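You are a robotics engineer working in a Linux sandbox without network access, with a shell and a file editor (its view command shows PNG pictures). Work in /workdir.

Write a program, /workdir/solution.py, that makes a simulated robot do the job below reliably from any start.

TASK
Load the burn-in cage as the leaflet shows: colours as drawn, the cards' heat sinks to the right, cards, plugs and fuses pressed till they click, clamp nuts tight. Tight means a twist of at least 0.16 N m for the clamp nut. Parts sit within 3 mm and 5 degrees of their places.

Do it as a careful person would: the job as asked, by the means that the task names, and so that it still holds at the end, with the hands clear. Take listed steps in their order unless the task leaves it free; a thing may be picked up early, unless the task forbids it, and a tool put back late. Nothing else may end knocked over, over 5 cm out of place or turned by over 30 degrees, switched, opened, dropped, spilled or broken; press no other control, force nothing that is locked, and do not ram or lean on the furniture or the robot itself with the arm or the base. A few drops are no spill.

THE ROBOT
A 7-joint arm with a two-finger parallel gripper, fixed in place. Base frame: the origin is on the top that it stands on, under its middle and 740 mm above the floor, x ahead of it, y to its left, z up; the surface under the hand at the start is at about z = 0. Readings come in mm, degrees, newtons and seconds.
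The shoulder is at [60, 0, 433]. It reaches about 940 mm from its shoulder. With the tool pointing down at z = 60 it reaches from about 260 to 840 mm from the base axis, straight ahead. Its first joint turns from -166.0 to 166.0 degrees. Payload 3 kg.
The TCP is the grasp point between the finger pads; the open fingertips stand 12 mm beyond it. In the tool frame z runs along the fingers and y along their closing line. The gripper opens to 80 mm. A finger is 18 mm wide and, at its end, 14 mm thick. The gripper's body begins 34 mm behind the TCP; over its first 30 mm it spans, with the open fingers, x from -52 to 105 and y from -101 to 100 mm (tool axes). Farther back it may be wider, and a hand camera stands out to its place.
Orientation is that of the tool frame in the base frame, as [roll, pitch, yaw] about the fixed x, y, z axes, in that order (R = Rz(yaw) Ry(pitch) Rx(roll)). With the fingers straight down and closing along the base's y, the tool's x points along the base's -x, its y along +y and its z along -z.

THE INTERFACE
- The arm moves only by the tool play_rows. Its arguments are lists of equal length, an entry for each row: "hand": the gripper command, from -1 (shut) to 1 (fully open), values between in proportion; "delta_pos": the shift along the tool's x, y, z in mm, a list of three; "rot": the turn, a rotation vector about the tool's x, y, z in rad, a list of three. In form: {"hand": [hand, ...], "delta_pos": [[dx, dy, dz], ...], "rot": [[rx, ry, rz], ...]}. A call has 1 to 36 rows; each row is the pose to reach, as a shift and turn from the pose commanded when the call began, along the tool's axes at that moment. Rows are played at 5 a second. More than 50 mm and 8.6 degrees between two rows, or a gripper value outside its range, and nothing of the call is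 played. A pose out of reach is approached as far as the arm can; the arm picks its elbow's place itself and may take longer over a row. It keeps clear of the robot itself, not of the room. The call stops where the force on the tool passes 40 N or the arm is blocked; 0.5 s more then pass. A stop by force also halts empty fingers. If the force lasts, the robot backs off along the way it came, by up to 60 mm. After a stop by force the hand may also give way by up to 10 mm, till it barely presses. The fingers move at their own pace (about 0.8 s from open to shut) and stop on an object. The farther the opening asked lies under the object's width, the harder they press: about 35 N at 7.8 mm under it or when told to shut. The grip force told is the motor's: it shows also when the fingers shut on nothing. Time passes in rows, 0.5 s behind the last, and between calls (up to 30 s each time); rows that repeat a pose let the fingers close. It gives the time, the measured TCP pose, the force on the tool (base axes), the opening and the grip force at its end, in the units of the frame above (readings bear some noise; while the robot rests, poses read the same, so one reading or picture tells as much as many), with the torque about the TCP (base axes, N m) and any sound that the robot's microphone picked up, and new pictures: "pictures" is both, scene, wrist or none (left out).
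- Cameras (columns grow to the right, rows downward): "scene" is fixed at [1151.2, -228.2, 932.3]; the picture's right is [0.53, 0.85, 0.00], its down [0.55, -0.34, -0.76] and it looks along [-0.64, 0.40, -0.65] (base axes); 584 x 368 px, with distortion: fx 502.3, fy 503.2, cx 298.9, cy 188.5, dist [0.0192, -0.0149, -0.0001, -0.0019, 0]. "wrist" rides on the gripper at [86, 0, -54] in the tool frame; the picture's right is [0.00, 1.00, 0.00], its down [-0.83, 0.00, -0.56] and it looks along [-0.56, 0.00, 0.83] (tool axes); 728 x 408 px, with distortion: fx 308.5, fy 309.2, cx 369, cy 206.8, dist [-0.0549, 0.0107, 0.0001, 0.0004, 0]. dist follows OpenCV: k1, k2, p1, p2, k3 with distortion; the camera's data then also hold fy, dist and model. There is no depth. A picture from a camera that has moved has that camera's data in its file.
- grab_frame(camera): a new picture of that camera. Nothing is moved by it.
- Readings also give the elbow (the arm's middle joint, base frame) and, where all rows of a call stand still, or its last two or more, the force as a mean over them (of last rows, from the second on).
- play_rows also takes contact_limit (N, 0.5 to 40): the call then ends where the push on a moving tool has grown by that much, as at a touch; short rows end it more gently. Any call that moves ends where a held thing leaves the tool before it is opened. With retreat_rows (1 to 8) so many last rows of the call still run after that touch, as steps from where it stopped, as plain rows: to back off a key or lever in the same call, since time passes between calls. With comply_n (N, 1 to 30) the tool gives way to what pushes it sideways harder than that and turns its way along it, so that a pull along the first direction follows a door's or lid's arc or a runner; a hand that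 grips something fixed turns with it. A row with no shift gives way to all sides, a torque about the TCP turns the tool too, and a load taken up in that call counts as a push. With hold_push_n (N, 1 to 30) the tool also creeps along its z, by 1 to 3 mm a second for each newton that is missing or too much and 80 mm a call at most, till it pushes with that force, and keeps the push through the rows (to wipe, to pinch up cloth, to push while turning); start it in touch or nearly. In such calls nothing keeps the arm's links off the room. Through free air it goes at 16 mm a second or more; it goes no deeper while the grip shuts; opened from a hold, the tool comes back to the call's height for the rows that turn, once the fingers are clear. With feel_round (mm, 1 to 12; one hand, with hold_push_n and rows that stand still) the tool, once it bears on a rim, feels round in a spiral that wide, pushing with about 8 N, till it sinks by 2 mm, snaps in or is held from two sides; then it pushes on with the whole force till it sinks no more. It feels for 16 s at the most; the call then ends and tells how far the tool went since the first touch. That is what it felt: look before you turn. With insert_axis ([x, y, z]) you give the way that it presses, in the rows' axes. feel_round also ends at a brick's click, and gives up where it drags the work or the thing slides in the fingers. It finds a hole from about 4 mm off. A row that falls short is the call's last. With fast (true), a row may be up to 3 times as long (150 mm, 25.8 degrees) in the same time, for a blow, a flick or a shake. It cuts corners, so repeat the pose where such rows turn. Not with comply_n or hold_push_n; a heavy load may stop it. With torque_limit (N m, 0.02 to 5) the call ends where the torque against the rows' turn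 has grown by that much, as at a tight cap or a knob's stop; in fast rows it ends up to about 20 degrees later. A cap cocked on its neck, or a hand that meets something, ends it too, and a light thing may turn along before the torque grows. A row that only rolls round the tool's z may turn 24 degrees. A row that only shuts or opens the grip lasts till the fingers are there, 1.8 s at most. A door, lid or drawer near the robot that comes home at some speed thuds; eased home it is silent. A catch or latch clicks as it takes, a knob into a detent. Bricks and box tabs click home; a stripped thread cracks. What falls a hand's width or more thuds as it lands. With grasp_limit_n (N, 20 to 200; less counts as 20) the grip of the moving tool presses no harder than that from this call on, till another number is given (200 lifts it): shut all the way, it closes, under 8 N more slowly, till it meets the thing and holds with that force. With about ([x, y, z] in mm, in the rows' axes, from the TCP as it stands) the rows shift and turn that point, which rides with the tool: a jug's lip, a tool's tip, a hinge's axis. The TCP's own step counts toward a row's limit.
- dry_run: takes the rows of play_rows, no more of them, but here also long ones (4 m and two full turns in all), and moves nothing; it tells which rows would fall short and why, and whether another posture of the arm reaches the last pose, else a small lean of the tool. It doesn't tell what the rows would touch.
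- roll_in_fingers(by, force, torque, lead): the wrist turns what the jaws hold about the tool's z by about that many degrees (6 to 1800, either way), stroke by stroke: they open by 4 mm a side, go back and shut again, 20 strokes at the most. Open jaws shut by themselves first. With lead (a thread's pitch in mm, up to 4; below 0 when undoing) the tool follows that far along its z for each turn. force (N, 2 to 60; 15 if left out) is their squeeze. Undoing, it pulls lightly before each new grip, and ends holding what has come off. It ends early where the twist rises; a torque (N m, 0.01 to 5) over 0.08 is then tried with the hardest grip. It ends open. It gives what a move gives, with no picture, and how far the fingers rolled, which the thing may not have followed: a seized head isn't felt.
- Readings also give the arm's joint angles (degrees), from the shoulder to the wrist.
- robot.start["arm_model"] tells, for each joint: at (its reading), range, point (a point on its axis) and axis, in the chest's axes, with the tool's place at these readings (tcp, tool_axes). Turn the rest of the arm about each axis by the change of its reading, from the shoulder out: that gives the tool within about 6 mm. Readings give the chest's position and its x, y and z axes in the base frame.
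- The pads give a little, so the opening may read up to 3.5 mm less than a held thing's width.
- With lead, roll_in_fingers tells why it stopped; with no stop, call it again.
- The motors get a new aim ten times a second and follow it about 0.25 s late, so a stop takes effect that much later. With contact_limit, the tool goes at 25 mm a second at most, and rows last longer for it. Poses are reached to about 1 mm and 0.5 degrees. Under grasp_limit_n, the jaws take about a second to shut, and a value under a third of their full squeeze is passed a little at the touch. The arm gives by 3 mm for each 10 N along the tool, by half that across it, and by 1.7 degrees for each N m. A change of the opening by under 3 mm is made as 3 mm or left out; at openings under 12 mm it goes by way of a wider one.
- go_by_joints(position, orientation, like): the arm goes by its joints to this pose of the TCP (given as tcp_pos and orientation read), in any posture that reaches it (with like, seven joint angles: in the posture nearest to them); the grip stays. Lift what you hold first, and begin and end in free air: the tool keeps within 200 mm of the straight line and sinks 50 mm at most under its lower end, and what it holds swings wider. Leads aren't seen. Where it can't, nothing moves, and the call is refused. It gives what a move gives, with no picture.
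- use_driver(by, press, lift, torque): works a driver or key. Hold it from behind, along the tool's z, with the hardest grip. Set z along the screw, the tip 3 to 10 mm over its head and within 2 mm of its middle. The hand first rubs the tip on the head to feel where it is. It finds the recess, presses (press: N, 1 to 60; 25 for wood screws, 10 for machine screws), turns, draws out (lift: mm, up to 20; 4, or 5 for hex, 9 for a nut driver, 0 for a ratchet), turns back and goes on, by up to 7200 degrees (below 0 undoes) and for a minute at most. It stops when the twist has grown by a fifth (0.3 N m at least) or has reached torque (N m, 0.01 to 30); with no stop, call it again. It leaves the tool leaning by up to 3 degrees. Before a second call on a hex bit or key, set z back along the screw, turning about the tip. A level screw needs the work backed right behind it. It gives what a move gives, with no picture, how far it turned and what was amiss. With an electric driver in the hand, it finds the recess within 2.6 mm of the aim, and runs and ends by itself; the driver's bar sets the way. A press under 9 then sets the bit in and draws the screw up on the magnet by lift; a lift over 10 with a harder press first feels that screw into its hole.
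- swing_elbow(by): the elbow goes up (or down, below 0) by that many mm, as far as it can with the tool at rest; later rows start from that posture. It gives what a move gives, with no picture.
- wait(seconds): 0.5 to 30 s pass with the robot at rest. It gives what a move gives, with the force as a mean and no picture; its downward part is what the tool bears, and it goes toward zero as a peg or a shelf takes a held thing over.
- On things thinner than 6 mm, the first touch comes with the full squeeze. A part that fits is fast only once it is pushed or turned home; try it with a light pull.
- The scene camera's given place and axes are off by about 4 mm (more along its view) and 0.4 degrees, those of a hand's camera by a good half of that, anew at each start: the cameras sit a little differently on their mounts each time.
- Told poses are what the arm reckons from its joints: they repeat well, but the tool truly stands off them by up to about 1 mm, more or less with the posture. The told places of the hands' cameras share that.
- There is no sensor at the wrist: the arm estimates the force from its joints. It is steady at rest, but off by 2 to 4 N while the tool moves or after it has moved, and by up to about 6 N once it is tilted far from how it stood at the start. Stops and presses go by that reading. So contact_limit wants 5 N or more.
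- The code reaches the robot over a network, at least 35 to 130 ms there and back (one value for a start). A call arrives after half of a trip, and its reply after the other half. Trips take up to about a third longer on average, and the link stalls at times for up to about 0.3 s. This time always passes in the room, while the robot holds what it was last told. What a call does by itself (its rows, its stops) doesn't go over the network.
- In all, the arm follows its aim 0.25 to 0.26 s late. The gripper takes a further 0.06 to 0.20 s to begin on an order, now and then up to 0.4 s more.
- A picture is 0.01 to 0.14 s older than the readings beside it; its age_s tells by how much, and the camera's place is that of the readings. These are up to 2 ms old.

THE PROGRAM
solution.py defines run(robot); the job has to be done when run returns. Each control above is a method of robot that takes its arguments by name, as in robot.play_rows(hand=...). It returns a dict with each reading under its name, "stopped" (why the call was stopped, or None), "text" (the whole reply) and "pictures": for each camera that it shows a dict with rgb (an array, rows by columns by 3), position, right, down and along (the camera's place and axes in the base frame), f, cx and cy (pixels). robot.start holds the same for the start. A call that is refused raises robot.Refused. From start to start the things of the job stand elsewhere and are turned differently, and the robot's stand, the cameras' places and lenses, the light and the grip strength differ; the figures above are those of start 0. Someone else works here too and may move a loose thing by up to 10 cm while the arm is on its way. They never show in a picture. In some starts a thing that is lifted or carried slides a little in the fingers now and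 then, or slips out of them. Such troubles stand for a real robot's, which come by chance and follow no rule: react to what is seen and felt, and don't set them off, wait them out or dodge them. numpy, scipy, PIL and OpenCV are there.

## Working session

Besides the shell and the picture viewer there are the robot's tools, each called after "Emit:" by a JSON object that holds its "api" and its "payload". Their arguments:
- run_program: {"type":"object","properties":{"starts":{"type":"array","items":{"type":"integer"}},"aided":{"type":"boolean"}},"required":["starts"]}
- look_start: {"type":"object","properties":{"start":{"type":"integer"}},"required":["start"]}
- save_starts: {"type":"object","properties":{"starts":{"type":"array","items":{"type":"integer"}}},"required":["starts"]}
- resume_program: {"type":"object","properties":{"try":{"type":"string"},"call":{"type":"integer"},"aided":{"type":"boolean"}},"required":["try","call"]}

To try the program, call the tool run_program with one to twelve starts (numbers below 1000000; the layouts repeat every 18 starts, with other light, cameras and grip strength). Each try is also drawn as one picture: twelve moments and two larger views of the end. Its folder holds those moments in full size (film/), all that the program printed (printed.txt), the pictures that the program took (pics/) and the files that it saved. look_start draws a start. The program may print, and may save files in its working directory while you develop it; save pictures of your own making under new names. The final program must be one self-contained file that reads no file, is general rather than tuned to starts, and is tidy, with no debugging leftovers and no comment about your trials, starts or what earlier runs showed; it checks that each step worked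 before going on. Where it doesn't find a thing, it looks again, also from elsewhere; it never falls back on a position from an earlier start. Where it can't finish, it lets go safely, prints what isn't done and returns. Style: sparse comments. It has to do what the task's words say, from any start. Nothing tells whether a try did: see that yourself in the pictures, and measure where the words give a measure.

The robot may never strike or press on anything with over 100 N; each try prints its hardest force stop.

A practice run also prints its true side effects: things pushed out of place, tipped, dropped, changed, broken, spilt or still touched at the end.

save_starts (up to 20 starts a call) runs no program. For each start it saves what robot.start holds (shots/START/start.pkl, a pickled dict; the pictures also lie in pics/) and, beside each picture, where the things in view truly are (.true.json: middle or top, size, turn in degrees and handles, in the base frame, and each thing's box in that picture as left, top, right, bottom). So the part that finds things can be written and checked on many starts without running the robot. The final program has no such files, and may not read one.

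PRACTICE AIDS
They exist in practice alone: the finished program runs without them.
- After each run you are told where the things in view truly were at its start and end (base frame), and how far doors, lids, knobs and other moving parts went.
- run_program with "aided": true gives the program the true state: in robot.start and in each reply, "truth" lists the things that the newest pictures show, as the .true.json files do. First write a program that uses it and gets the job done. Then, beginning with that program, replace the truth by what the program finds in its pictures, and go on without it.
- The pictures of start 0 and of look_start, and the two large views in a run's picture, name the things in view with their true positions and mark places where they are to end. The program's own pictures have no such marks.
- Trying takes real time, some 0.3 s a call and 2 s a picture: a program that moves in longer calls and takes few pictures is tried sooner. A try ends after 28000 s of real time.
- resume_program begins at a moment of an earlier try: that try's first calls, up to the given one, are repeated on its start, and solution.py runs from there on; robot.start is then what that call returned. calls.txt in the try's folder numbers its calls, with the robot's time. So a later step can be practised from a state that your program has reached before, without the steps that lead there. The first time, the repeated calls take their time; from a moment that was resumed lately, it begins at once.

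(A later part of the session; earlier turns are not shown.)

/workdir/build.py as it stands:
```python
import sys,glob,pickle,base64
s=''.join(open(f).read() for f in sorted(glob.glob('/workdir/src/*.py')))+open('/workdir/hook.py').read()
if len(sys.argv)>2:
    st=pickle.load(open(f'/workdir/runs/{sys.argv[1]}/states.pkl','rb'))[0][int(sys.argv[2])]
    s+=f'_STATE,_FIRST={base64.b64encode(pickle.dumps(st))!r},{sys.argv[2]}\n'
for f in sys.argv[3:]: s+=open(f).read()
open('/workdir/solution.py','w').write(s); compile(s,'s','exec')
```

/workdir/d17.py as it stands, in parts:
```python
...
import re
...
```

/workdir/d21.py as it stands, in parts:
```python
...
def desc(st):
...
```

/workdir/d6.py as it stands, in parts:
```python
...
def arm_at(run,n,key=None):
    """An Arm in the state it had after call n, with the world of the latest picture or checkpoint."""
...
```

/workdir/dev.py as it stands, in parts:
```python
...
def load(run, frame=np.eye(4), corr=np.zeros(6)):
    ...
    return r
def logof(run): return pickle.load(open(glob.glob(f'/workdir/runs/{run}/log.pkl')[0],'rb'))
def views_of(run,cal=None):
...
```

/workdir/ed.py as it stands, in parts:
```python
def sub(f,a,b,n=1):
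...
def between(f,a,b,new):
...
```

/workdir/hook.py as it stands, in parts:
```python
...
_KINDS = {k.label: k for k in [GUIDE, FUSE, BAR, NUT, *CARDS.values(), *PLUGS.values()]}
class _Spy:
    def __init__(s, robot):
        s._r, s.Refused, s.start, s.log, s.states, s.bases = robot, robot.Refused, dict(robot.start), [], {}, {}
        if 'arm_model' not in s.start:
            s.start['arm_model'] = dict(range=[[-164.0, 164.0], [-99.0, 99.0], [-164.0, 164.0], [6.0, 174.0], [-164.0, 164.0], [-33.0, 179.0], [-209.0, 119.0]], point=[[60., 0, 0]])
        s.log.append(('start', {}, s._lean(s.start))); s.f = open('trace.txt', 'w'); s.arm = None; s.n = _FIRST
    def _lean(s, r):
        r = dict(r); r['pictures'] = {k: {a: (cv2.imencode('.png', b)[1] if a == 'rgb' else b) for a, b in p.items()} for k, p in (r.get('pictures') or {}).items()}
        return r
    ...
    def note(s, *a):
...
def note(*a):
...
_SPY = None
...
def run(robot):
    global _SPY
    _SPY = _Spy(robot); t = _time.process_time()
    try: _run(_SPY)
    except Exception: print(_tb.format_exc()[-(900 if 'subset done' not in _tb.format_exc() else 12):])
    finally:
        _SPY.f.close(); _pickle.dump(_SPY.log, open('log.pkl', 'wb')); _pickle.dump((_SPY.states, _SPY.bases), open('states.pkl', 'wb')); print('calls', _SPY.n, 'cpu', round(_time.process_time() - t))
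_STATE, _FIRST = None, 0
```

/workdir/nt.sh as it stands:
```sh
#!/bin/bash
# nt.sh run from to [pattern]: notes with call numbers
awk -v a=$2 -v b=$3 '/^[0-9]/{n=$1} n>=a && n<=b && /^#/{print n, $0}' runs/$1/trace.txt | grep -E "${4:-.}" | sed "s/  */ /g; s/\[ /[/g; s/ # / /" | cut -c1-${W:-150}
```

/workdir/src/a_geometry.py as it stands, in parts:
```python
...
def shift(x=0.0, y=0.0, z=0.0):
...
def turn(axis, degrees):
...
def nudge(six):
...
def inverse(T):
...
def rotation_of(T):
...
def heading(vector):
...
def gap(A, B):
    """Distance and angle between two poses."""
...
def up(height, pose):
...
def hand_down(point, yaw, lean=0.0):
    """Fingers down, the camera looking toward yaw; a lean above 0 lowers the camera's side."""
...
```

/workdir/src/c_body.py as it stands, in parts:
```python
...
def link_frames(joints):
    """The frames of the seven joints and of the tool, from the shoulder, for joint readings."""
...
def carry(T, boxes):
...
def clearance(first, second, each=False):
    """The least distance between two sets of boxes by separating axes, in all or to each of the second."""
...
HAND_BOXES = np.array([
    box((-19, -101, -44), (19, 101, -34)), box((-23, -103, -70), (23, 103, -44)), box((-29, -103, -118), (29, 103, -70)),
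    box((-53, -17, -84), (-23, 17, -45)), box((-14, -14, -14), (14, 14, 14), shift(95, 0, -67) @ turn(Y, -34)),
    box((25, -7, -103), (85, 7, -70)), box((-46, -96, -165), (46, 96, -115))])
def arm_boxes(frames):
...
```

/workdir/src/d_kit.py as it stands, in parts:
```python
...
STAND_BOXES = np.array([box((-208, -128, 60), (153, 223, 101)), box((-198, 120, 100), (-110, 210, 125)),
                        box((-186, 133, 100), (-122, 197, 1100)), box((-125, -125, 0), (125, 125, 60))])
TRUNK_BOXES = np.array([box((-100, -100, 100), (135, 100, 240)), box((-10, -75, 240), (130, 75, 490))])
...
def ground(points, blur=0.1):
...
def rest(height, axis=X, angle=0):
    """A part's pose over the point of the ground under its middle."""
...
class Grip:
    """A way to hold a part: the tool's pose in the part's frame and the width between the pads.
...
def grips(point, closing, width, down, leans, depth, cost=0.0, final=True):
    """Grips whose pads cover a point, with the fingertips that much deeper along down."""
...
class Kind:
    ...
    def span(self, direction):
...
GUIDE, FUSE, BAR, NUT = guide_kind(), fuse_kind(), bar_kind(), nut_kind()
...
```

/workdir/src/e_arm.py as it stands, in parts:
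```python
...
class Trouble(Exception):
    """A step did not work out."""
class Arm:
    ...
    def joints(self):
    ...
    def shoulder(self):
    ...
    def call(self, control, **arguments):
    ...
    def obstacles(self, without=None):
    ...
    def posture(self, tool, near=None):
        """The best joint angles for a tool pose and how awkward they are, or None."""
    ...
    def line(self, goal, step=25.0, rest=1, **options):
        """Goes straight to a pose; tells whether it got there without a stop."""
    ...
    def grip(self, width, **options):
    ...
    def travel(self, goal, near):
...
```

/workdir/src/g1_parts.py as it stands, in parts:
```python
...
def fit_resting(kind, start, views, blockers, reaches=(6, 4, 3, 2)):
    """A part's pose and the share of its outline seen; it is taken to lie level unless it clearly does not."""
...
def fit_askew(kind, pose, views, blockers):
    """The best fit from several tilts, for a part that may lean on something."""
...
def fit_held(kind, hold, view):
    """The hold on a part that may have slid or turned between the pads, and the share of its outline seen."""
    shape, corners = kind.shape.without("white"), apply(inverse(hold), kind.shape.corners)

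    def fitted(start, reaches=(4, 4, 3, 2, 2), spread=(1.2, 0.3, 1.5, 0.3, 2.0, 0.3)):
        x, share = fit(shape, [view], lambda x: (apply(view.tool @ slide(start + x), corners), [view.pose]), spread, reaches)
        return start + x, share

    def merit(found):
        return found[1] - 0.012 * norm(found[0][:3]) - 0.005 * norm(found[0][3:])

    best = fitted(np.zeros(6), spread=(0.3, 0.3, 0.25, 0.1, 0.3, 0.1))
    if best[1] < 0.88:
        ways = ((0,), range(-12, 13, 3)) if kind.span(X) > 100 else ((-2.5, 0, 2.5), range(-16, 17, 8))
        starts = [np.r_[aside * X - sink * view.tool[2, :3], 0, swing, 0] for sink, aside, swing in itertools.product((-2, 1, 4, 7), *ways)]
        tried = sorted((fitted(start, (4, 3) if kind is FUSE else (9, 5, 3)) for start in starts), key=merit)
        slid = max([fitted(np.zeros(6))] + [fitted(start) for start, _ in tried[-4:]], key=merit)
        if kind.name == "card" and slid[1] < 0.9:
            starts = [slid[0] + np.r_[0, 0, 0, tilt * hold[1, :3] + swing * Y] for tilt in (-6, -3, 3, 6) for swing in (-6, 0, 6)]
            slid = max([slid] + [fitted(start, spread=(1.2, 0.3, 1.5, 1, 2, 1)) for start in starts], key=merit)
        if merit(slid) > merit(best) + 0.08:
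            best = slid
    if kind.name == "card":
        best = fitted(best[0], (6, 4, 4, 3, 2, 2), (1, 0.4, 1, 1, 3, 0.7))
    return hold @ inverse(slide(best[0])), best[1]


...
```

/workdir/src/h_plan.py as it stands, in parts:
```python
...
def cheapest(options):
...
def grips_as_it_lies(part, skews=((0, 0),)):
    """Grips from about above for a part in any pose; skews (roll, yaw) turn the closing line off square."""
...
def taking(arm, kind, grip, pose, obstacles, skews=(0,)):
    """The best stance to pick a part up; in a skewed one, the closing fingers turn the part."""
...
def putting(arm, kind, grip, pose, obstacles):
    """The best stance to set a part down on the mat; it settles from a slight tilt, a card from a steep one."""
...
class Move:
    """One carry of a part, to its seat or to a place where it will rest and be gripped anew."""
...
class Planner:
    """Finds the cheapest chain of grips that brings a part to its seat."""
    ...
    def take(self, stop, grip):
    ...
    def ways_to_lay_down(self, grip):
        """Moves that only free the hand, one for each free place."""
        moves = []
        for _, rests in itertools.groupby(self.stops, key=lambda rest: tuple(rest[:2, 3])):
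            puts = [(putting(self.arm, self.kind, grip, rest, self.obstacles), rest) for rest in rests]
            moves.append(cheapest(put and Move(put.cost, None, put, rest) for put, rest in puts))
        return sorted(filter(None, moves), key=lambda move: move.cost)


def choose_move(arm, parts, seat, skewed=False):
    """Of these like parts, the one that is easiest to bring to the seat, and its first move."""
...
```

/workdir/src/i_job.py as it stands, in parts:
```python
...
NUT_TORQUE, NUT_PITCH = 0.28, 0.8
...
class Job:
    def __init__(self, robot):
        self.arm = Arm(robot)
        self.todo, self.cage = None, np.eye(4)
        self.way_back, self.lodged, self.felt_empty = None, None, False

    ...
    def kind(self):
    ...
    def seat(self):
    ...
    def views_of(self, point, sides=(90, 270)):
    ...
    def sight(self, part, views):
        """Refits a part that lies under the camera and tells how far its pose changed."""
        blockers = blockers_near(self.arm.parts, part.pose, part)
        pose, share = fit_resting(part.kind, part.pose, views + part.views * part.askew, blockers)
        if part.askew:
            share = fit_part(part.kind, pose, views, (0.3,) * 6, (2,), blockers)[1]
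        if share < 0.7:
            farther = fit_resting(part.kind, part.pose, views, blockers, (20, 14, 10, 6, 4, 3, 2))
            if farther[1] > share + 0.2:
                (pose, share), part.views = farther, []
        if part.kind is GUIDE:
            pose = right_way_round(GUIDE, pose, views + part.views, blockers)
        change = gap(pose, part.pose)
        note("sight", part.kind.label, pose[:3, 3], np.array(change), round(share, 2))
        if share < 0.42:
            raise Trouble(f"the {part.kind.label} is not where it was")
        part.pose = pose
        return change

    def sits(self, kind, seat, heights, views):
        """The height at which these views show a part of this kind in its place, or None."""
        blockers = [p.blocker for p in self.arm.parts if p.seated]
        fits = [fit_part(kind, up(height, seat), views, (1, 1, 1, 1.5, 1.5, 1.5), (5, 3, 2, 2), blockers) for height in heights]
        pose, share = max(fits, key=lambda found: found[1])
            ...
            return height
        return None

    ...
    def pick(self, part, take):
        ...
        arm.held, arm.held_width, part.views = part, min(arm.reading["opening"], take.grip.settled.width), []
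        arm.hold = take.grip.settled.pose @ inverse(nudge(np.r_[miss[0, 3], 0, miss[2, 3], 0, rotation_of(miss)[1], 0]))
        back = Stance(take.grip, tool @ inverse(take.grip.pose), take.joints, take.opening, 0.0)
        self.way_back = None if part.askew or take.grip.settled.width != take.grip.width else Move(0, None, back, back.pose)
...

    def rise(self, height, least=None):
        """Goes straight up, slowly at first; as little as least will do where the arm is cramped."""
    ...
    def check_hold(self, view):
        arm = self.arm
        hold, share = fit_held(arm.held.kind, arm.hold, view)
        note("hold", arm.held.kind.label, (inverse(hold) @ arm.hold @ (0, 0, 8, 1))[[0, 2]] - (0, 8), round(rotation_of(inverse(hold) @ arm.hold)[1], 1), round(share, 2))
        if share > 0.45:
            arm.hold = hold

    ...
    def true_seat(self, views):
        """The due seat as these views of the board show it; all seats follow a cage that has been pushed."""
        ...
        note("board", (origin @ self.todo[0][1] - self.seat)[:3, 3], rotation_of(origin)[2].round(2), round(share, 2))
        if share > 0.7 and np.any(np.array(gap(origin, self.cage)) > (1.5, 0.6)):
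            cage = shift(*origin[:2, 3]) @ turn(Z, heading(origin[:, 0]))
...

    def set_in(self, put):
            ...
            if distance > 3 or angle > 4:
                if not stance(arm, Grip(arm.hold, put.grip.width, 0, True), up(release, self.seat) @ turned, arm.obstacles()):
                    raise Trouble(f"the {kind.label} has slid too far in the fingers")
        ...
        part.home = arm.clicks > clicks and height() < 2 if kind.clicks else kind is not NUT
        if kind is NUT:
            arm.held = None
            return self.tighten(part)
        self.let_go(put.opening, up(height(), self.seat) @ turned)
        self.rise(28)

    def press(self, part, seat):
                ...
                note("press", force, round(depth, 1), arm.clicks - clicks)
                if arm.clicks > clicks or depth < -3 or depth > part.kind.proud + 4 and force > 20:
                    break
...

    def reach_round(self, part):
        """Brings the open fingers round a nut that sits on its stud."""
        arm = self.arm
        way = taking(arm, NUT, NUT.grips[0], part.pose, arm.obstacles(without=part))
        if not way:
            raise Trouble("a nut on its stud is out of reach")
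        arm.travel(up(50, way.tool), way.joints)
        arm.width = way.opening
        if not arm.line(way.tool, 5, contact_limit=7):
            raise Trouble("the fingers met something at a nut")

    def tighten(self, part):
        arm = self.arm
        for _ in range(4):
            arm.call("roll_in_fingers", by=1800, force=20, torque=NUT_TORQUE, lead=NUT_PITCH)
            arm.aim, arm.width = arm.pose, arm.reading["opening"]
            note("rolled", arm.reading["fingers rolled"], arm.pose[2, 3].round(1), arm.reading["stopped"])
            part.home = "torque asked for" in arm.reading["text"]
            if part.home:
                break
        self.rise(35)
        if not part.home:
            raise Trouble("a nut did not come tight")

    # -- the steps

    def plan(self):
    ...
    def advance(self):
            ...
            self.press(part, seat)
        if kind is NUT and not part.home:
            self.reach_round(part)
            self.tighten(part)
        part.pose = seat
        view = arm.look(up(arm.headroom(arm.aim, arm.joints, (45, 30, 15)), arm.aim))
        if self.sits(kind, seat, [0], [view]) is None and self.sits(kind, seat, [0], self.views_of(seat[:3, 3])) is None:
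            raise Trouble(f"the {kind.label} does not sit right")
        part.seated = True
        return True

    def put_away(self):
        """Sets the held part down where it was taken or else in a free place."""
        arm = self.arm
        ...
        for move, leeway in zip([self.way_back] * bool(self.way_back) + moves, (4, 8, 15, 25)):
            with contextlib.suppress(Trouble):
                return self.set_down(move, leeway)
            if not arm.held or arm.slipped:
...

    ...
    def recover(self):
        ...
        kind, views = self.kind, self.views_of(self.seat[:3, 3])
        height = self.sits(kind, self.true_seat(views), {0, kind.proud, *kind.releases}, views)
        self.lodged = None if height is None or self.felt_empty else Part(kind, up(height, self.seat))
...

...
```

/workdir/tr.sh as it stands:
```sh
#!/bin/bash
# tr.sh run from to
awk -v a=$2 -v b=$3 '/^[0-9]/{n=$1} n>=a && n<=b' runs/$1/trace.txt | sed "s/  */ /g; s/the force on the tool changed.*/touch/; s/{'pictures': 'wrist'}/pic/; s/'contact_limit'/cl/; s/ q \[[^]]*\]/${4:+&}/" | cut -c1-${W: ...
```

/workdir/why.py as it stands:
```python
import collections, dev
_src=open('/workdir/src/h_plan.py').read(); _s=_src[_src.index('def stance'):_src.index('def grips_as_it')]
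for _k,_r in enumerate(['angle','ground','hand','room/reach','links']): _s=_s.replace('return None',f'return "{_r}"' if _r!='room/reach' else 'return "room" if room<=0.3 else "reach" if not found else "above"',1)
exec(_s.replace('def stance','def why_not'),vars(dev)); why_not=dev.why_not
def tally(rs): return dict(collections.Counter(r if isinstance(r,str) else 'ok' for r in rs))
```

View /workdir/v/a.png

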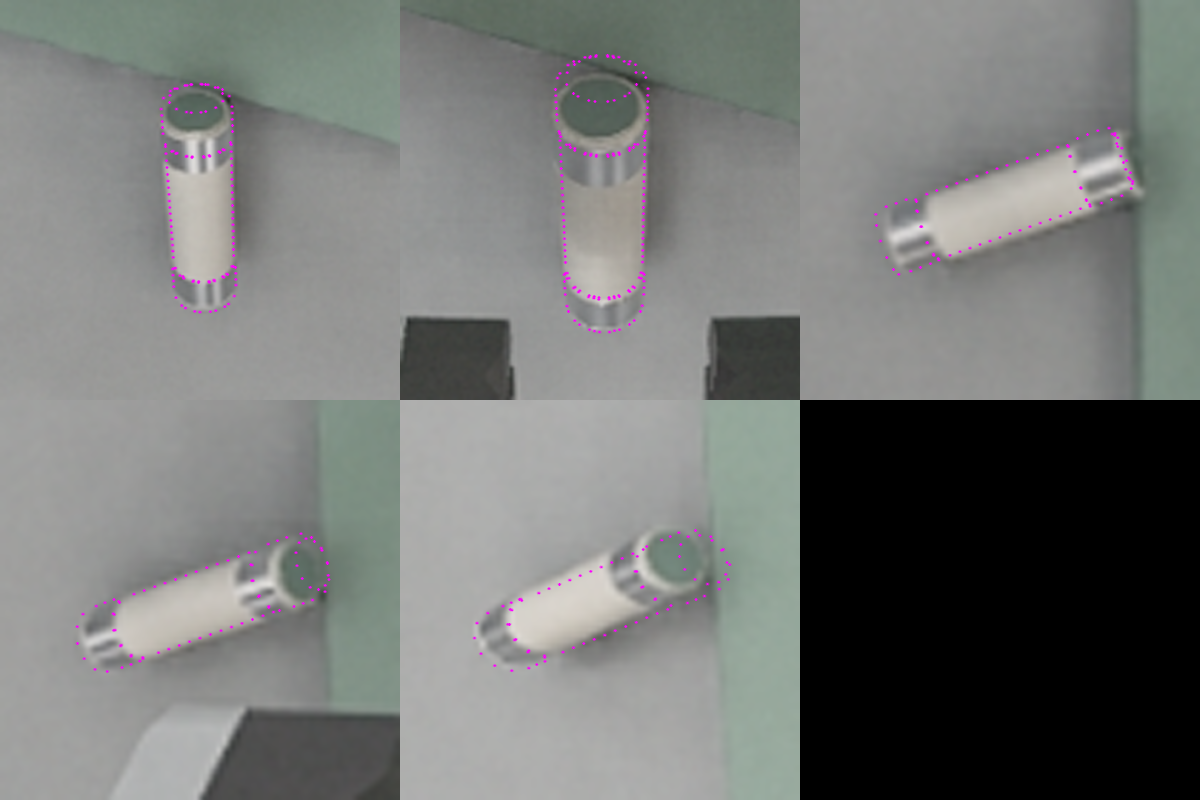

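```bash
cd /workdir && cat >> t5.py <<'E'
for name,views in (('near',V),('one',V[:1]),('far',W)):
    for dx in (0,2):
        q,sh=fit_resting(FUSE,shift(dx)@p.pose,views,[]); print(name,q[:3,3],np.degrees(np.arcsin(q[2,0])).round(),round(sh,2))
E
python3 t5.py | tail -6; cat ev_find.py; cat ed.py
```

```text
near [408.76 -44.63   8.62] -12.0 0.92
near [408.9  -44.57   8.44] -12.0 0.9
one [409.87 -44.22   5.15] -0.0 0.6
one [413.45 -42.99   5.16] 0.0 0.67
far [408.36 -44.85   8.86] -12.0 0.79
far [408.37 -44.85   8.86] -12.0 0.8
from d17 import *
import os, multiprocessing as mp
cv2.setNumThreads(1)
NAME={'guide':'card guide','card':'driver card','plug':'load plug','fuse':'cartridge fuse','bar':'hold-down bar','nut':'clamp nut'}
def first_views(run):
    cps,b=st(run); log=logof(run); n0=min(cps); a=cps[n0]['arm']; V=[]; truth=[]
    ks=[k for k in sorted(b) if k<=n0]
    for k in ks:
        r=fat(log[b[k][0]][2])
        for t in r.get('truth',[]):
            if not any(norm(np.subtract(t['centre'],u['centre']))<3 for u in truth): truth.append(t)
        if 'wrist' in r['pictures'] and 'cage' in b[k][1]['fixtures']:
            T=a['base']@tool_pose(r); v=View(r['pictures']['wrist'],T@a['mount'],T,r['opening'],a['gain']); v.hide_box(carry(a['base'],STAND_BOXES)[0]); V.append(v)
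    return V,a,truth,[KINDS[k] for k,_ in cps[n0]['todo']]
def one(run):
    V,a,truth,kinds=first_views(run); t0=time.process_time()
    parts=find_parts(kinds,V,WINDOW,[],a['fixtures']['leaflet']); out=[]
    for p in parts:
        ts=[t for t in truth if NAME[p.kind.name] in t['name'] and (p.kind.colour or '') in t['name']]
        e=min([apply(a['base'],t['centre'])-p.pose[:3,3] for t in ts],key=norm,default=np.ones(3)*99)
        out.append((p.kind.name,p.score,e,p.askew,p.pose[:3,3]))
    return run,out,time.process_time()-t0
if __name__=='__main__':
    runs=[r for r in sorted(os.listdir('runs')) if r[:3] in sys.argv[1].split(',') and os.path.exists(f'runs/{r}/states.pkl') and st(r)[0] and min(st(r)[0])<80]
    R=[]
    with mp.Pool(2) as p:
        for run,out,t in p.imap(one,runs):
            R+=out; print(run,len(out),round(t),*[f'{n}{P.round()}{s:.2f}e{e.round()}{"A"*k}'.replace(' ','').replace('.]',']') for n,s,e,k,P in out if norm(e)>3 or (k and n!='fuse' and n!='plug')])
    for name in NAME: print(name,np.percentile([r[1] for r in R if r[0]==name],(0,5,50)),np.percentile([norm(r[2]) for r in R if r[0]==name],(50,90)))
def sub(f,a,b,n=1):
    f=f if '/' in f or f.endswith('hook.py') else __import__('glob').glob(f'/workdir/src/{f}*.py')[0]
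    s=open(f).read(); assert s.count(a)>=1,(f,a); open(f,'w').write(s.replace(a,b,n))
def between(f,a,b,new):
    f=__import__('glob').glob(f'/workdir/src/{f}*.py')[0]
    s=open(f).read(); i=s.index(a); j=len(s) if b is None else s.index(b,i+1); open(f,'w').write(s[:i]+new+s[j:])
```

```bash
cd /workdir && cat > /tmp/e.py <<'E'
import sys; sys.path.insert(0,'/workdir')
from ed import *
sub('g1','''        starts = [np.r_[aside * X - sink''','''        if kind is FUSE and abs(hold[1, 0]) > 0.9:
            ways = ways[0], (0,)
        starts = [np.r_[aside * X - sink''')
sub('i','''        hold, share = fit_held(arm.held.kind, arm.hold, view)
''','''        hold, share = fit_held(arm.held.kind, arm.hold, view)
        if np.any(np.array(gap(arm.hold, self.gripped)) > (1.5, 3)):
            hold, share = max(fit_held(arm.held.kind, self.gripped, view), (hold, share - 0.02), key=lambda found: found[1])
''')
sub('i','self.way_back, self.lodged, self.felt_empty = None, None, False','self.gripped, self.way_back, self.lodged, self.felt_empty = None, None, None, False')
sub('i','''        arm.hold = take.grip.settled.pose @ inverse(nudge(np.r_[miss[0, 3], 0, miss[2, 3], 0, rotation_of(miss)[1], 0]))
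''','''        arm.hold = self.gripped = take.grip.settled.pose @ inverse(nudge(np.r_[miss[0, 3], 0, miss[2, 3], 0, rotation_of(miss)[1], 0]))
''')
between('i','''        """Sets the held part down where it was taken or else''','''            with contextlib.suppress(Trouble):
                return self.set_down''','''        """Sets the held part down in a free place or, if it is kept in a holder, where it was taken."""
        arm, back = self.arm, [self.way_back] * bool(self.way_back)
        moves = Planner(arm, arm.held, None).ways_to_lay_down(Grip(arm.hold, arm.held_width, 0, False))
        moves = back + moves if arm.held.kind.name in ("card", "guide", "bar") else moves[:2] + back
        for move, leeway in zip(itertools.cycle(moves), (4, 8, 15, 25, 45)):
''')
sub('h','''        """Moves that only free the hand, one for each free place."""
        moves = []
        for _, rests in itertools.groupby(self.stops, key=lambda rest: tuple(rest[:2, 3])):
            puts = [(putting(self.arm, self.kind, grip, rest, self.obstacles), rest) for rest in rests]
            moves.append(cheapest(put and Move(put.cost, None, put, rest) for put, rest in puts))
        return sorted(filter(None, moves), key=lambda move: move.cost)
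''','''        """Moves that only free the hand, one for each free place; at need, the part is let go just over the ground."""
        for drop in (0, 4, 10):
            moves = []
            for _, rests in itertools.groupby(self.stops, key=lambda rest: tuple(rest[:2, 3])):
                puts = [(putting(self.arm, self.kind, grip, up(drop, rest), self.obstacles), rest) for rest in rests]
                moves.append(cheapest(put and Move(put.cost, None, put, rest) for put, rest in puts))
            if any(moves):
                break
        return sorted(filter(None, moves), key=lambda move: move.cost)
''')
sub('i','''            if farther[1] > share + 0.2:
                (pose, share), part.views = farther, []
''','''            if farther[1] > share + 0.2:
                (pose, share), part.views = farther, []
        if share < 0.75 and len(views) > 1 and part.kind.span(X) < 50 and part.kind.name != "card":
            pose, share = max((pose, share), fit_askew(part.kind, pose, views, blockers), key=lambda found: found[1])
''')
sub('i','''                if arm.clicks > clicks or depth < -3 or depth > part.kind.proud + 4 and force > 20:''','''                if depth < (1.5 if arm.clicks > clicks else -3) or depth > part.kind.proud + 4 and force > 20:''')
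between('i','    def reach_round(self, part):','    # -- the steps','''    def reach_round(self, part):
        """Brings the open fingers round a nut that sits on its stud."""
        arm = self.arm
        way = taking(arm, NUT, NUT.grips[0], part.pose, arm.obstacles(without=part))
        if not way:
            raise Trouble("a nut on its stud is out of reach")
        arm.travel(up(50, way.tool), way.joints)
        arm.width = way.opening
        if not arm.line(way.tool, 5, contact_limit=7):
            raise Trouble("the fingers met something at a nut")

    def tighten(self, part):
        """Rolls down the nut that is between the fingers, lets go and rises."""
        arm = self.arm
        for _ in range(4):
            why = arm.call("roll_in_fingers", by=1800, force=20, torque=NUT_TORQUE, lead=NUT_PITCH)
            note("rolled", arm.reading["fingers rolled"], arm.pose[2, 3].round(1), arm.reading["stopped"])
            part.home = "torque asked for" in arm.reading["text"]
            if part.home or why and "no room" in why:
                break
        arm.aim = arm.pose
        arm.grip(35)
        arm.line(arm.aim @ turn(Z, -np.sign(arm.joints[6]) * 12))
        self.rise(35)

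''')
sub('i','''        if kind is NUT:
            arm.held = None
            return self.tighten(part)
''','''        if kind is NUT:
            arm.held, part.pose = None, up(1, self.seat)
            return self.tighten(part)
''')
sub('i','''        if kind is NUT and not part.home:
            self.reach_round(part)
            self.tighten(part)
''','''        for _ in range(2 * (kind is NUT)):
            if not part.home:
                self.reach_round(part)
                self.tighten(part)
        if not part.home:
            raise Trouble(f"the {kind.label} did not come tight")
''')
E
python3 /tmp/e.py; python3 ev_fuse.py; python3 ev_find.py 016,020
```

```text
12 016_start112 446 o9 -0.1 -0.1 0 0.89 | 2.1 -1.9 0 0.97
20 020_start180 434 o9 0.3 0.3 -1 0.93 | 0.2 0.3 -1 0.97 | -2.1 2.0 -1 0.87
23 020_start180 616 o9 1.9 -0.0 0 0.85 | 1.9 -0.1 0 0.85 | 1.9 -0.0 0 0.82 | 1.9 -0.0 0 0.78
25 020_start180 737 o9 2.1 -0.2 -0 0.88 | 2.1 -0.2 -0 0.82 | 1.3 0.5 0 0.85
33 020_start187 574 o9 0.7 -3.1 13 0.75 | 0.6 -3.2 13 0.86 | 0.7 -3.2 13 0.57 | 2.9 -4.9 13 0.70
quiet 40 share [0.7  0.75 0.87 0.97]
016_start109 19 22 fuse[413.-60.5]0.68e[-40.-41.8] nut[167.121.15]0.87e[99.99.99] nut[261.198.10]0.62e[99.99.99]A
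016_start110 19 19 fuse[409.-29.9]0.64e[1.-56.-4]A nut[280.111.15]0.87e[99.99.99] nut[210.167.15]0.81e[99.99.99]
016_start112 19 17 nut[265.164.15]0.80e[-113.-19.0]
016_start117 19 15 fuse[316.-4.13]0.58e[59.-97.-0] nut[179.127.15]0.69e[99.99.99] nut[270.140.15]0.66e[99.99.99]
016_start119 19 18 nut[173.127.15]0.79e[99.99.99] nut[282.111.15]0.79e[99.99.99]
016_start122 19 33 fuse[318.16.13]0.48e[-16.-68.-0] nut[274.157.15]0.39e[99.99.99] nut[196.175.15]0.37e[99.99.99]
020_start180 19 23 fuse[375.-23.13]0.57e[-14.-108.-8] nut[269.173.15]0.74e[99.99.99] nut[146.175.15]0.69e[99.99.99]
020_start183 19 18 fuse[339.-36.13]0.71e[47.-49.-0] nut[163.158.15]0.89e[99.99.99] nut[279.128.15]0.89e[99.99.99]
020_start185 19 18 fuse[340.-10.17]0.69e[14.-169.-12]A nut[218.143.15]0.89e[99.99.99] nut[283.132.15]0.86e[99.99.99]
020_start187 19 16 fuse[408.-45.10]0.63e[-24.-63.3]A nut[163.156.15]0.87e[99.99.99] nut[247.205.7]0.65e[99.99.99]
020_start188 19 17 fuse[406.13.5]0.57e[-60.-183.-0] nut[224.143.15]0.75e[99.99.99] nut[270.140.15]0.73e[99.99.99]
020_start190 19 17 fuse[355.33.13]0.54e[23.-167.-8] nut[269.141.15]0.70e[99.99.99] nut[164.103.15]0.68e[99.99.99]
020_start192 19 15 fuse[348.29.13]0.61e[29.-137.-0] nut[200.140.15]0.90e[99.99.99] nut[265.161.15]0.86e[99.99.99]
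020_start193 19 16 fuse[370.-25.13]0.67e[4.-68.-0] nut[117.152.15]0.88e[99.99.99] nut[284.200.8]0.62e[99.99.99]A
020_start196 19 24 fuse[329.19.13]0.56e[59.-89.-0] nut[104.162.15]0.70e[99.99.99] nut[273.202.7]0.55e[99.99.99]
guide [0.47 0.47 0.64] [0.53 1.08]
card [0.47 0.5  0.61] [1.51 2.29]
plug [0.38 0.47 0.69] [0.68 1.46]
fuse [0.48 0.53 0.63] [  1.61 142.53]
bar [0.49 0.59 0.87] [0.77 1.32]
nut [0.37 0.46 0.77] [171.47 171.47]
```

```bash
cd /workdir && cat > /tmp/e.py <<'E'
import sys; sys.path.insert(0,'/workdir')
from ed import *
sub('g1','abs(hold[1, 0]) > 0.9','abs(hold[0, 1]) > 0.9')
sub('i','''        for _ in range(2 * (kind is NUT)):
            if not part.home:
                self.reach_round(part)
                self.tighten(part)
        if not part.home:
            raise Trouble(f"the {kind.label} did not come tight")
''','''        if kind is NUT and not part.home:
            self.retighten(part)
''')
between('i','    def reach_round(self, part):','    def tighten(self, part):','''    def retighten(self, part):
        """Goes on with a nut that sits on its stud but is not tight yet."""
        arm = self.arm
        way = taking(arm, NUT, NUT.grips[0], part.pose, arm.obstacles(without=part))
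        if not way:
            raise Trouble("a nut on its stud is out of reach")
        arm.travel(up(50, way.tool), way.joints)
        arm.width = way.opening
        if not arm.line(way.tool, 5, contact_limit=7):
            raise Trouble("the fingers met something at a nut")
        self.tighten(part)
        if not part.home:
            raise Trouble("a nut did not come tight")

''')
H='/workdir/hook.py'
sub(H,"s.log, s.states, s.bases = robot, robot.Refused, dict(robot.start), [], {}, {}","s.log, s.states, s.bases = robot, robot.Refused, dict(robot.start), _Log(), {}, {}")
sub(H,"class _Spy:","""class _Log:
    def __init__(s): s.f, s.n = open('log.stream', 'wb'), 0
    def append(s, e): _pickle.dump(e, s.f); s.f.flush(); s.n += 1
    def __len__(s): return s.n
class _Spy:""")
sub(H,"_pickle.dump(_SPY.log, open('log.pkl', 'wb')); ","")
sub(H,"round(_time.process_time() - t))","round(_time.process_time() - t), 'MB', __import__('resource').getrusage(0).ru_maxrss // 1024)")
sub('/workdir/dev.py',"def logof(run): return pickle.load(open(glob.glob(f'/workdir/runs/{run}/log.pkl')[0],'rb'))","""@functools.lru_cache(2)
def logof(run):
    if glob.glob(f'/workdir/runs/{run}/log.pkl'): return pickle.load(open(glob.glob(f'/workdir/runs/{run}/log.pkl')[0],'rb'))
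    f=open(f'/workdir/runs/{run}/log.stream','rb'); out=[]
    with contextlib.suppress(EOFError,pickle.UnpicklingError):
        while True: out.append(pickle.load(f))
    return out""")
E
python3 /tmp/e.py; cat runs/020_start195/printed.txt runs/020_start197/printed.txt runs/020_start186/printed.txt; ./nt.sh 020_start197 0 600 'TROUBLE'; ./nt.sh 020_start195 0 600 'TROUBLE'; grep -h "cage moved" runs/020*/trace.txt | wc -l; grep -c "cage moved" runs/020*/trace.txt; ./nt.sh 020_start187 0 470 'board|cage moved' | awk '{printf "%s %s %s %s | ", $1,$2,$3,$4}'
```

```text
! 216 the blue plug is not where it was
! 433 the fingers met something at the fuse
! 69 the guide slipped out of the fingers
! 145 the blue card slipped out of the fingers
! 408 no red plug lay where it could be gripped
! 323 the yellow plug has slid too far in the fingers
69 TROUBLE the guide slipped out of the fingers
145 TROUBLE the blue card slipped out of the fingers
408 TROUBLE no red plug lay where it could be gripped
216 TROUBLE the blue plug is not where it was
433 TROUBLE the fingers met something at the fuse
4
runs/020_start180/trace.txt:0
runs/020_start183/trace.txt:0
runs/020_start185/trace.txt:0
runs/020_start186/trace.txt:0
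runs/020_start187/trace.txt:1
runs/020_start188/trace.txt:0
runs/020_start190/trace.txt:0
runs/020_start192/trace.txt:0
runs/020_start193/trace.txt:0
runs/020_start195/trace.txt:0
runs/020_start196/trace.txt:3
runs/020_start197/trace.txt:0
53 board [-0.23 0.21 | 54 board [-0.2 -0.04 | 72 board [-0.16 -0.12 | 73 board [-0.04 -0.84 | 89 board [-0.5 0.46 | 90 board [-0.07 -0.04 | 106 board [-0.05 0.39 | 107 board [-0.47 -0.06 | 123 board [-0.09 0.59 | 124 board [-0.13 0.54 | 142 board [0.06 -0.04 | 143 board [0.21 -0.44 | 162 board [0.29 0.22 | 163 board [0.34 -0.21 | 184 board [0.5 -0.11 | 185 board [0.19 -0.18 | 235 board [0.09 0.21 | 236 board [0.03 -0.17 | 253 board [0.44 -0.32 | 305 board [0.35 -0.15 | 306 board [0.45 -0.28 | 340 board [0.33 -0.48 | 341 board [0.43 -0.71 | 372 board [0.05 -0.41 | 373 board [0.2 -0.55 | 422 board [0.24 -0.39 | 423 board [-0. -0.8 | 458 board [0.17 -0.39 | 459 board [0.18 -0.72 | 
```

```bash
cd /workdir && ./nt.sh 020_start186 305 385 | cut -c1-130; echo; ./tr.sh 020_start195 424 434 | cut -c1-150;  ./nt.sh 020_start195 434 470 | cut -c1-150; echo; ./nt.sh 020_start197 400 470 | cut -c1-150
```

```text
306 hold yellow plug [-1.52 1.88] 4.9 1.0
308 set down [0.05 -0.19 -1.99]
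310 CHECKPOINT 310 step 11
310 move yellow plug 7 [240, -147, 34] yaw-90 lean8/0 w16+10 c0.1 [16, -42, 70] yaw-90 lean8/0 w16+3 c6.7
314 sight yellow plug [245.57 -145.51 14.99] [5.51 0.36] 1.0
314 CHECKPOINT 314 step 11
314 move yellow plug 7 [246, -147, 34] yaw-90 lean8/-0 w16+10 c0.1 [16, -42, 70] yaw-90 lean8/0 w16+3 c6.7
316 sight yellow plug [245.36 -145.41 15. ] [0.22 0.23] 0.95
317 sight yellow plug [245.34 -145.44 14.92] [0.09 0.08] 0.96
322 hold yellow plug [0.01 3.71] 0.4 0.74
322 board [0.34 -0.25 -0.26] 0.1 0.88
323 hold yellow plug [0. 0.] 0.0 1.0
323 board [0.31 -0.38 -0.12] 0.15 0.97
323 TROUBLE the yellow plug has slid too far in the fingers
327 hold yellow plug [-0.03 0.04] 0.0 1.0
329 set down [0.37 -0.09 -0.1 ]
338 board [-0.05 -0.35 -0.17] 0.03 0.77
338 sits yellow plug [0. 0. 0.] [0. 0. 0.] 0.0
359 stock 19 yp[246,-146,15]0.75 bp[303,27,16]0.72 rp[210,-38,16]0.69 ff[352,-50,13]0.70 ff[368,11,13]0.66 bb[260,69,20]0.87 nn[27
359 CHECKPOINT 359 step 11
359 move yellow plug 8 [246, -144, 34] yaw-89 lean-8/0 w16+10 c0.1 [16, -42, 70] yaw90 lean-8/0 w16+3 c7.5
361 sight yellow plug [245.61 -146.01 14.99] [0.28 0.02] 1.0
362 sight yellow plug [245.61 -145.95 15. ] [0.06 0.13] 1.0
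369 hold yellow plug [-0.43 3.23] -1.9 1.0
369 board [-0.27 0.56 0.01] 0.11 0.78
370 hold yellow plug [0.01 -0.02] -0.0 1.0
370 board [-0.45 0.54 0.09] 0.08 0.78
372 set in yellow plug [0.17 -0.37 0.61]
373 pushed -0.7916283413403562 1
376 sits yellow plug [-0.44 0.36 0.21] [0.04 -0.1 0.11] 0.93
376 CHECKPOINT 376 step 12
376 move red plug 40 [210, -38, 25] yaw-37 lean-0/-0 w24+10 c0.0 [210, -65, 25] yaw180 lean0/-0 w24+10 c0.0
381 sight red plug [210.39 -37.92 15.97] [0.5 0.2] 1.0
382 sight red plug [210.27 -37.92 16. ] [0.12 0.11] 0.94

424 play t835 [-45.8 -76.1 58.2] F [-1. 1. 2.] o 0.0 {cl: 22} heard: snap; stopped in row 10: touch
# press 22 -1.9 1
425 play t836 [-45.4 -75. 92.5] F [-1. 0. -1.] o 0.0 
426 play t838 [-45.2 -74.3 137.6] F [-1. -0. -2.] o 0.0 pic 
 T blue load plug [-48. -39.6 50. ] 0 0
# sits fuse [-0.6 0.15 0.03] [ 0.12 -0.08 -0.41] 0.78
# CHECKPOINT 426 step 15
# move fuse 9 [352, -93, 23] yaw25 lean12/0 w38+3 c6.7 [45, -78, 54] yaw90 lean-18/0 w38+10 c2.4
427 go_b t839 [ 88.8 -137.7 108.1] F [-2. -0. -0.] o 0.0 
428 go_b t841 [ 207.3 -153.1 90.5] F [-2. -2. 0.] o 0.0 
429 go_b t842 [ 296.8 -133.6 84.7] F [-1. 1. -2.] o 0.0 
430 go_b t843 [351.7 -93.4 93.6] F [-2. 0. 0.] o 0.0 
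431 play t844 [351.9 -92.9 93.4] F [-3. -0. -1.] o 49.5 pic 
 T cartridge fuse [349.9 -94.2 13. ] 115 0
# sight fuse [349.97 -94.3 13.14] [0.15 0.06] 0.89
432 play t846 [352.4 -92.6 49.1] F [-2. -1. 1.] o 40.5 pic 
 T cartridge fuse [349.9 -94.2 13. ] 115 0
# sight fuse [349.89 -94.25 13.19] [0.11 0.01] 0.74
433 play t848 [351.9 -93.4 26. ] F [-1. -1. 2.] o 40.5 {cl: 7} stopped in row 7: touch
# TROUBLE the fingers met something at the fuse
434 play t850 [352.1 -92.8 115.7] F [-2. -0. -1.] o 40.5 
440 board [-0.21 -0.04 0.11] 0.04 0.86
440 sits fuse [0. 0. 0.] [0. 0. 0.] 0.0

400 pushed -0.18122608948234387 1
403 sits blue plug [0.11 -0.41 -0.13] [-0.11 0.1 0.26] 0.93
403 CHECKPOINT 403 step 13
403 shove [206, 30, 25] yaw-4 lean25/0 w0+0 c2.4 [170, 32, 25] yaw-4 lean25/0 w0+0 c0.8
408 TROUBLE no red plug lay where it could be gripped
417 board [0.2 -0.05 0.26] -0.01 0.82
417 sits red plug [0. 0. 0.] [0. 0. 0.] 0.0
439 stock 19 rp[144,30,16]0.70 ff[292,-121,5]0.76 ff[327,18,13]0.72 bb[260,70,20]0.91 nn[270,140,15]0.89 nn[207,189,15]0.70
439 CHECKPOINT 439 step 13
439 move red plug 60 [149, 29, 24] yaw-4 lean30/0 w30+3 c12.3 [212, -35, 26] yaw-0 lean20/0 w30+10 c4.5
443 sight red plug [144.16 30.16 15.98] [0.5 0.44] 1.0
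444 sight red plug [144.2 30.18 16.07] [0.1 0.07] 1.0
449 hold red plug [1.81 3.41] 0.2 1.0
451 set down [-0.05 0.1 0.53]
453 CHECKPOINT 453 step 13
453 move red plug 27 [210, -48, 25] yaw-90 lean27/0 w24+10 c1.5 [213, -30, 39] yaw-120 lean-53/0 w24+10 c4.2
456 sight red plug [210.53 -34.7 15.94] [0.61 0.22] 1.0
457 sight red plug [210.6 -34.75 16.06] [0.15 0.17] 1.0
467 hold red plug [-0.13 -0.08] 0.0 0.93
469 set down [-0.04 0.05 -0.03]
```

```bash
cd /workdir && cat > /tmp/e.py <<'E'
import sys; sys.path.insert(0,'/workdir')
from ed import *
sub('i','Grip(arm.hold, put.grip.width, 0, True)','Grip(arm.hold, put.grip.width - 1.5, 0, True)')
sub('i','> (1.5, 0.6)):','> (2.0, 0.8)):')
sub('i','''        if self.sits(kind, seat, [0], [view]) is None and self.sits(kind, seat, [0], self.views_of(seat[:3, 3])) is None:
            raise Trouble(f"the {kind.label} does not sit right")
        part.seated = True
''','''        if self.sits(seat, [0], [view]) is None:
            views = self.views_of(seat[:3, 3])
            if self.sits(self.true_seat(views), [0], views) is None:
                raise Trouble(f"the {kind.label} does not sit right")
        part.pose, part.seated = self.seat, True
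''')
sub('i','''    def sits(self, kind, seat, heights, views):
        """The height at which these views show a part of this kind in its place, or None."""
        blockers = [p.blocker for p in self.arm.parts if p.seated]
''','''    def sits(self, seat, heights, views):
        """The height at which these views show a part of the kind that is due in its place, or None."""
        kind, blockers = self.kind, [p.blocker for p in self.arm.parts if p.seated]
''')
sub('i','height = self.sits(kind, self.true_seat(views)','height = self.sits(self.true_seat(views)')
E
python3 /tmp/e.py; W=330 ./nt.sh 019_start173 900 1200 'stock|fallen|TROUBLE|CHECK|move|sight|sits|set in' | sed -E 's/ (.p|ff|bb|nn)\[[^]]*\][0-9.]+//g' | cut -c1-170
```

```text
903 fallen blue card [-280. 10. 84.] [-281.83 14.93 50.07] [-0. -0. 1.] 0.69
935 stock 19 yc[-211,15,50]0.40 yc[-298,10,48]0.71 rc[3,229,26]0.69 bc[-282,15,50]0.69
935 CHECKPOINT 935 step 4
935 move yellow card 50 [-289, 12, 97] yaw12 lean30/1 w42+10 c10.7 [-285, 176, 35] yaw-90 lean-52/-0 w40+10 c12.3
940 sight yellow card [-297.85 10.11 47.86] [0.58 0.44] 0.93
941 sight yellow card [-297.83 10.18 47.75] [0.13 0.1 ] 0.93
983 fallen red card [8. 196. 6.] [3.3 228.88 26.39] [-0.92 -0. -0.4 ] 0.7
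995 fallen blue card [-100. -80. 48.] [-67.11 -59.82 75.18] [-0.18 -0.65 -0.73] 0.04
1007 fallen blue card [-52. -62. 96.] [-15.75 -62.63 82.84] [-0.07 -0.93 0.35] 0.02
1023 fallen blue card [-82. -56. 126.] [-49.99 -57.48 89.6 ] [0.15 0.35 0.92] 0.01
1067 fallen yellow card [-136. 40. 138.] [-108.37 1. 147.02] [-0.29 -0.96 0.01] 0.14
1075 fallen blue card [-286. 160. 30.] [-282.35 127.91 24.48] [1. -0.01 0.07] 0.57
1075 fallen blue card [-226. -116. 132.] [-232.93 -150.02 123.75] [0.69 -0.58 0.44] 0.06
1107 fallen blue card [-106. -74. 36.] [-72.64 -48.76 35.66] [-1. 0.02 -0.03] 0.01
1107 stock 17 yc[-210,14,50]0.44 rc[3,229,26]0.70 bc[-282,128,24]0.57
1107 CHECKPOINT 1107 step 4
1107 move yellow card 9 [-210, 12, 89] yaw-90 lean12/-0 w12+10 c5.3 [-16, 35, 113] yaw-90 lean12/0 w12+7 c3.6
1113 sight yellow card [-210.77 15.58 49.98] [1.29 0.12] 0.88
1114 sight yellow card [-210.74 15.6 50.02] [0.05 0.58] 0.9
1128 set in yellow card [0.75 0.14 6.13]
1132 sits yellow card [-0.72 0.31 -0.06] [0.05 -0.43 -0.36] 0.88
1132 CHECKPOINT 1132 step 5
1132 move blue card 11 [-284, 175, 34] yaw-87 lean-45/0 w40+10 c5.4 [87, 37, 122] yaw-0 lean41/0 w40+10 c5.5
1138 sight blue card [-282.39 127.92 24.64] [0.17 0.77] 0.8
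1139 sight blue card [-282.44 127.91 24.79] [0.17 0.39] 0.84
1150 set in blue card [-0.14 0.43 5.17]
1154 sits blue card [0.01 0.43 0.15] [-0.28 0.45 0.08] 0.84
1154 CHECKPOINT 1154 step 6
1154 TROUBLE no yellow card was found within reach
1162 sits yellow card [0. 0. 0.] [0. 0. 0.] 0.0
1192 fallen yellow card [-286. 160. 18.] [-282.42 128.08 12.02] [1. 0. 0.08] 0.58
```

```bash
cd /workdir && python3 build.py && python3 lint.py | grep -v "^unused [a-z0-9_]* in"; cat > t6.py <<'E'
from d21 import *
# lay-down moves for a fuse that sits too deep in the fingers
arm=arm_at('020_start187',579); print(len(Planner(arm,arm.held,None).ways_to_lay_down(Grip(arm.hold,arm.held_width,0,False))))
arm=arm_at('020_start196',446); part=[p for p in arm.parts if p.kind is NUT and not p.seated][0]; arm.failures=[]
p,m=choose_move(arm,[part],shift(108,37,130)); print(m and (desc(m.take),desc(m.put)))
E
python3 t6.py
```

```text
undefined self in top
unused globals ['card_kind', 'plug_kind', 'PIN_Z']
unused attrs []
6
None
```

```bash
cd /workdir && cat >> t6.py <<'E'
obs=arm.obstacles(without=part)
for g in grips_as_it_lies(part):
    r=why_not(arm,g,part.pose,obs); T=part.pose@g.pose
    if r!='ground': print(round(heading(T[:,1])),round(np.degrees(np.arccos(-T[2,2]))),round(T[2,3],1),r if isinstance(r,str) else 'ok',end=' | ')
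p,m=choose_move(arm,[part],shift(108,37,130),True); print(m and (desc(m.take),desc(m.put)))
T=hand_down(part.pose[:3,3]+(0,0,14.5),0); q=arm.posture(T)[0]; print(q, clearance(arm_boxes([arm.shoulder@f for f in link_frames(q)]),carry(arm.base,STAND_BOXES),each=True), clearance(carry(T,HAND_BOXES),np.concatenate([carry(arm.base,STAND_BOXES),carry(arm.base,TRUNK_BOXES)]),each=True))
E
python3 t6.py
```

```text
6
None
29 0 21.5 hand | -151 0 21.5 hand | 59 0 21.5 hand | -121 0 21.5 hand | 89 0 21.5 links | -91 0 21.5 hand | 119 0 21.5 hand | -61 0 21.5 hand | 149 0 21.5 hand | -31 0 21.5 hand | 179 0 17.0 hand | -1 0 17.0 hand | 179 15 16.7 hand | -1 15 16.7 hand | 179 15 16.7 hand | -1 15 16.7 hand | 179 30 15.9 hand | -1 30 15.9 hand | -1 30 15.9 hand | 179 45 14.7 hand | 179 0 21.5 hand | -1 0 21.5 hand | 179 15 21.2 hand | -1 15 21.2 hand | 179 15 21.2 hand | -1 15 21.2 hand | 179 30 20.2 hand | -1 30 20.2 hand | -1 30 20.2 hand | 179 45 18.6 hand | -1 45 18.6 hand | ('[272, 202, 22] yaw-169 lean-0/-0 w26+10 c10.7', '[210, 145, 29] yaw45 lean-0/0 w23+10 c8.3')
[  12.38   41.41   12.9   149.74 -140.5    13.42  -17.  ] [ 76.51 256.09  81.62 117.51] [ 17.71 280.71 292.71  46.06  41.37  53.49]
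```

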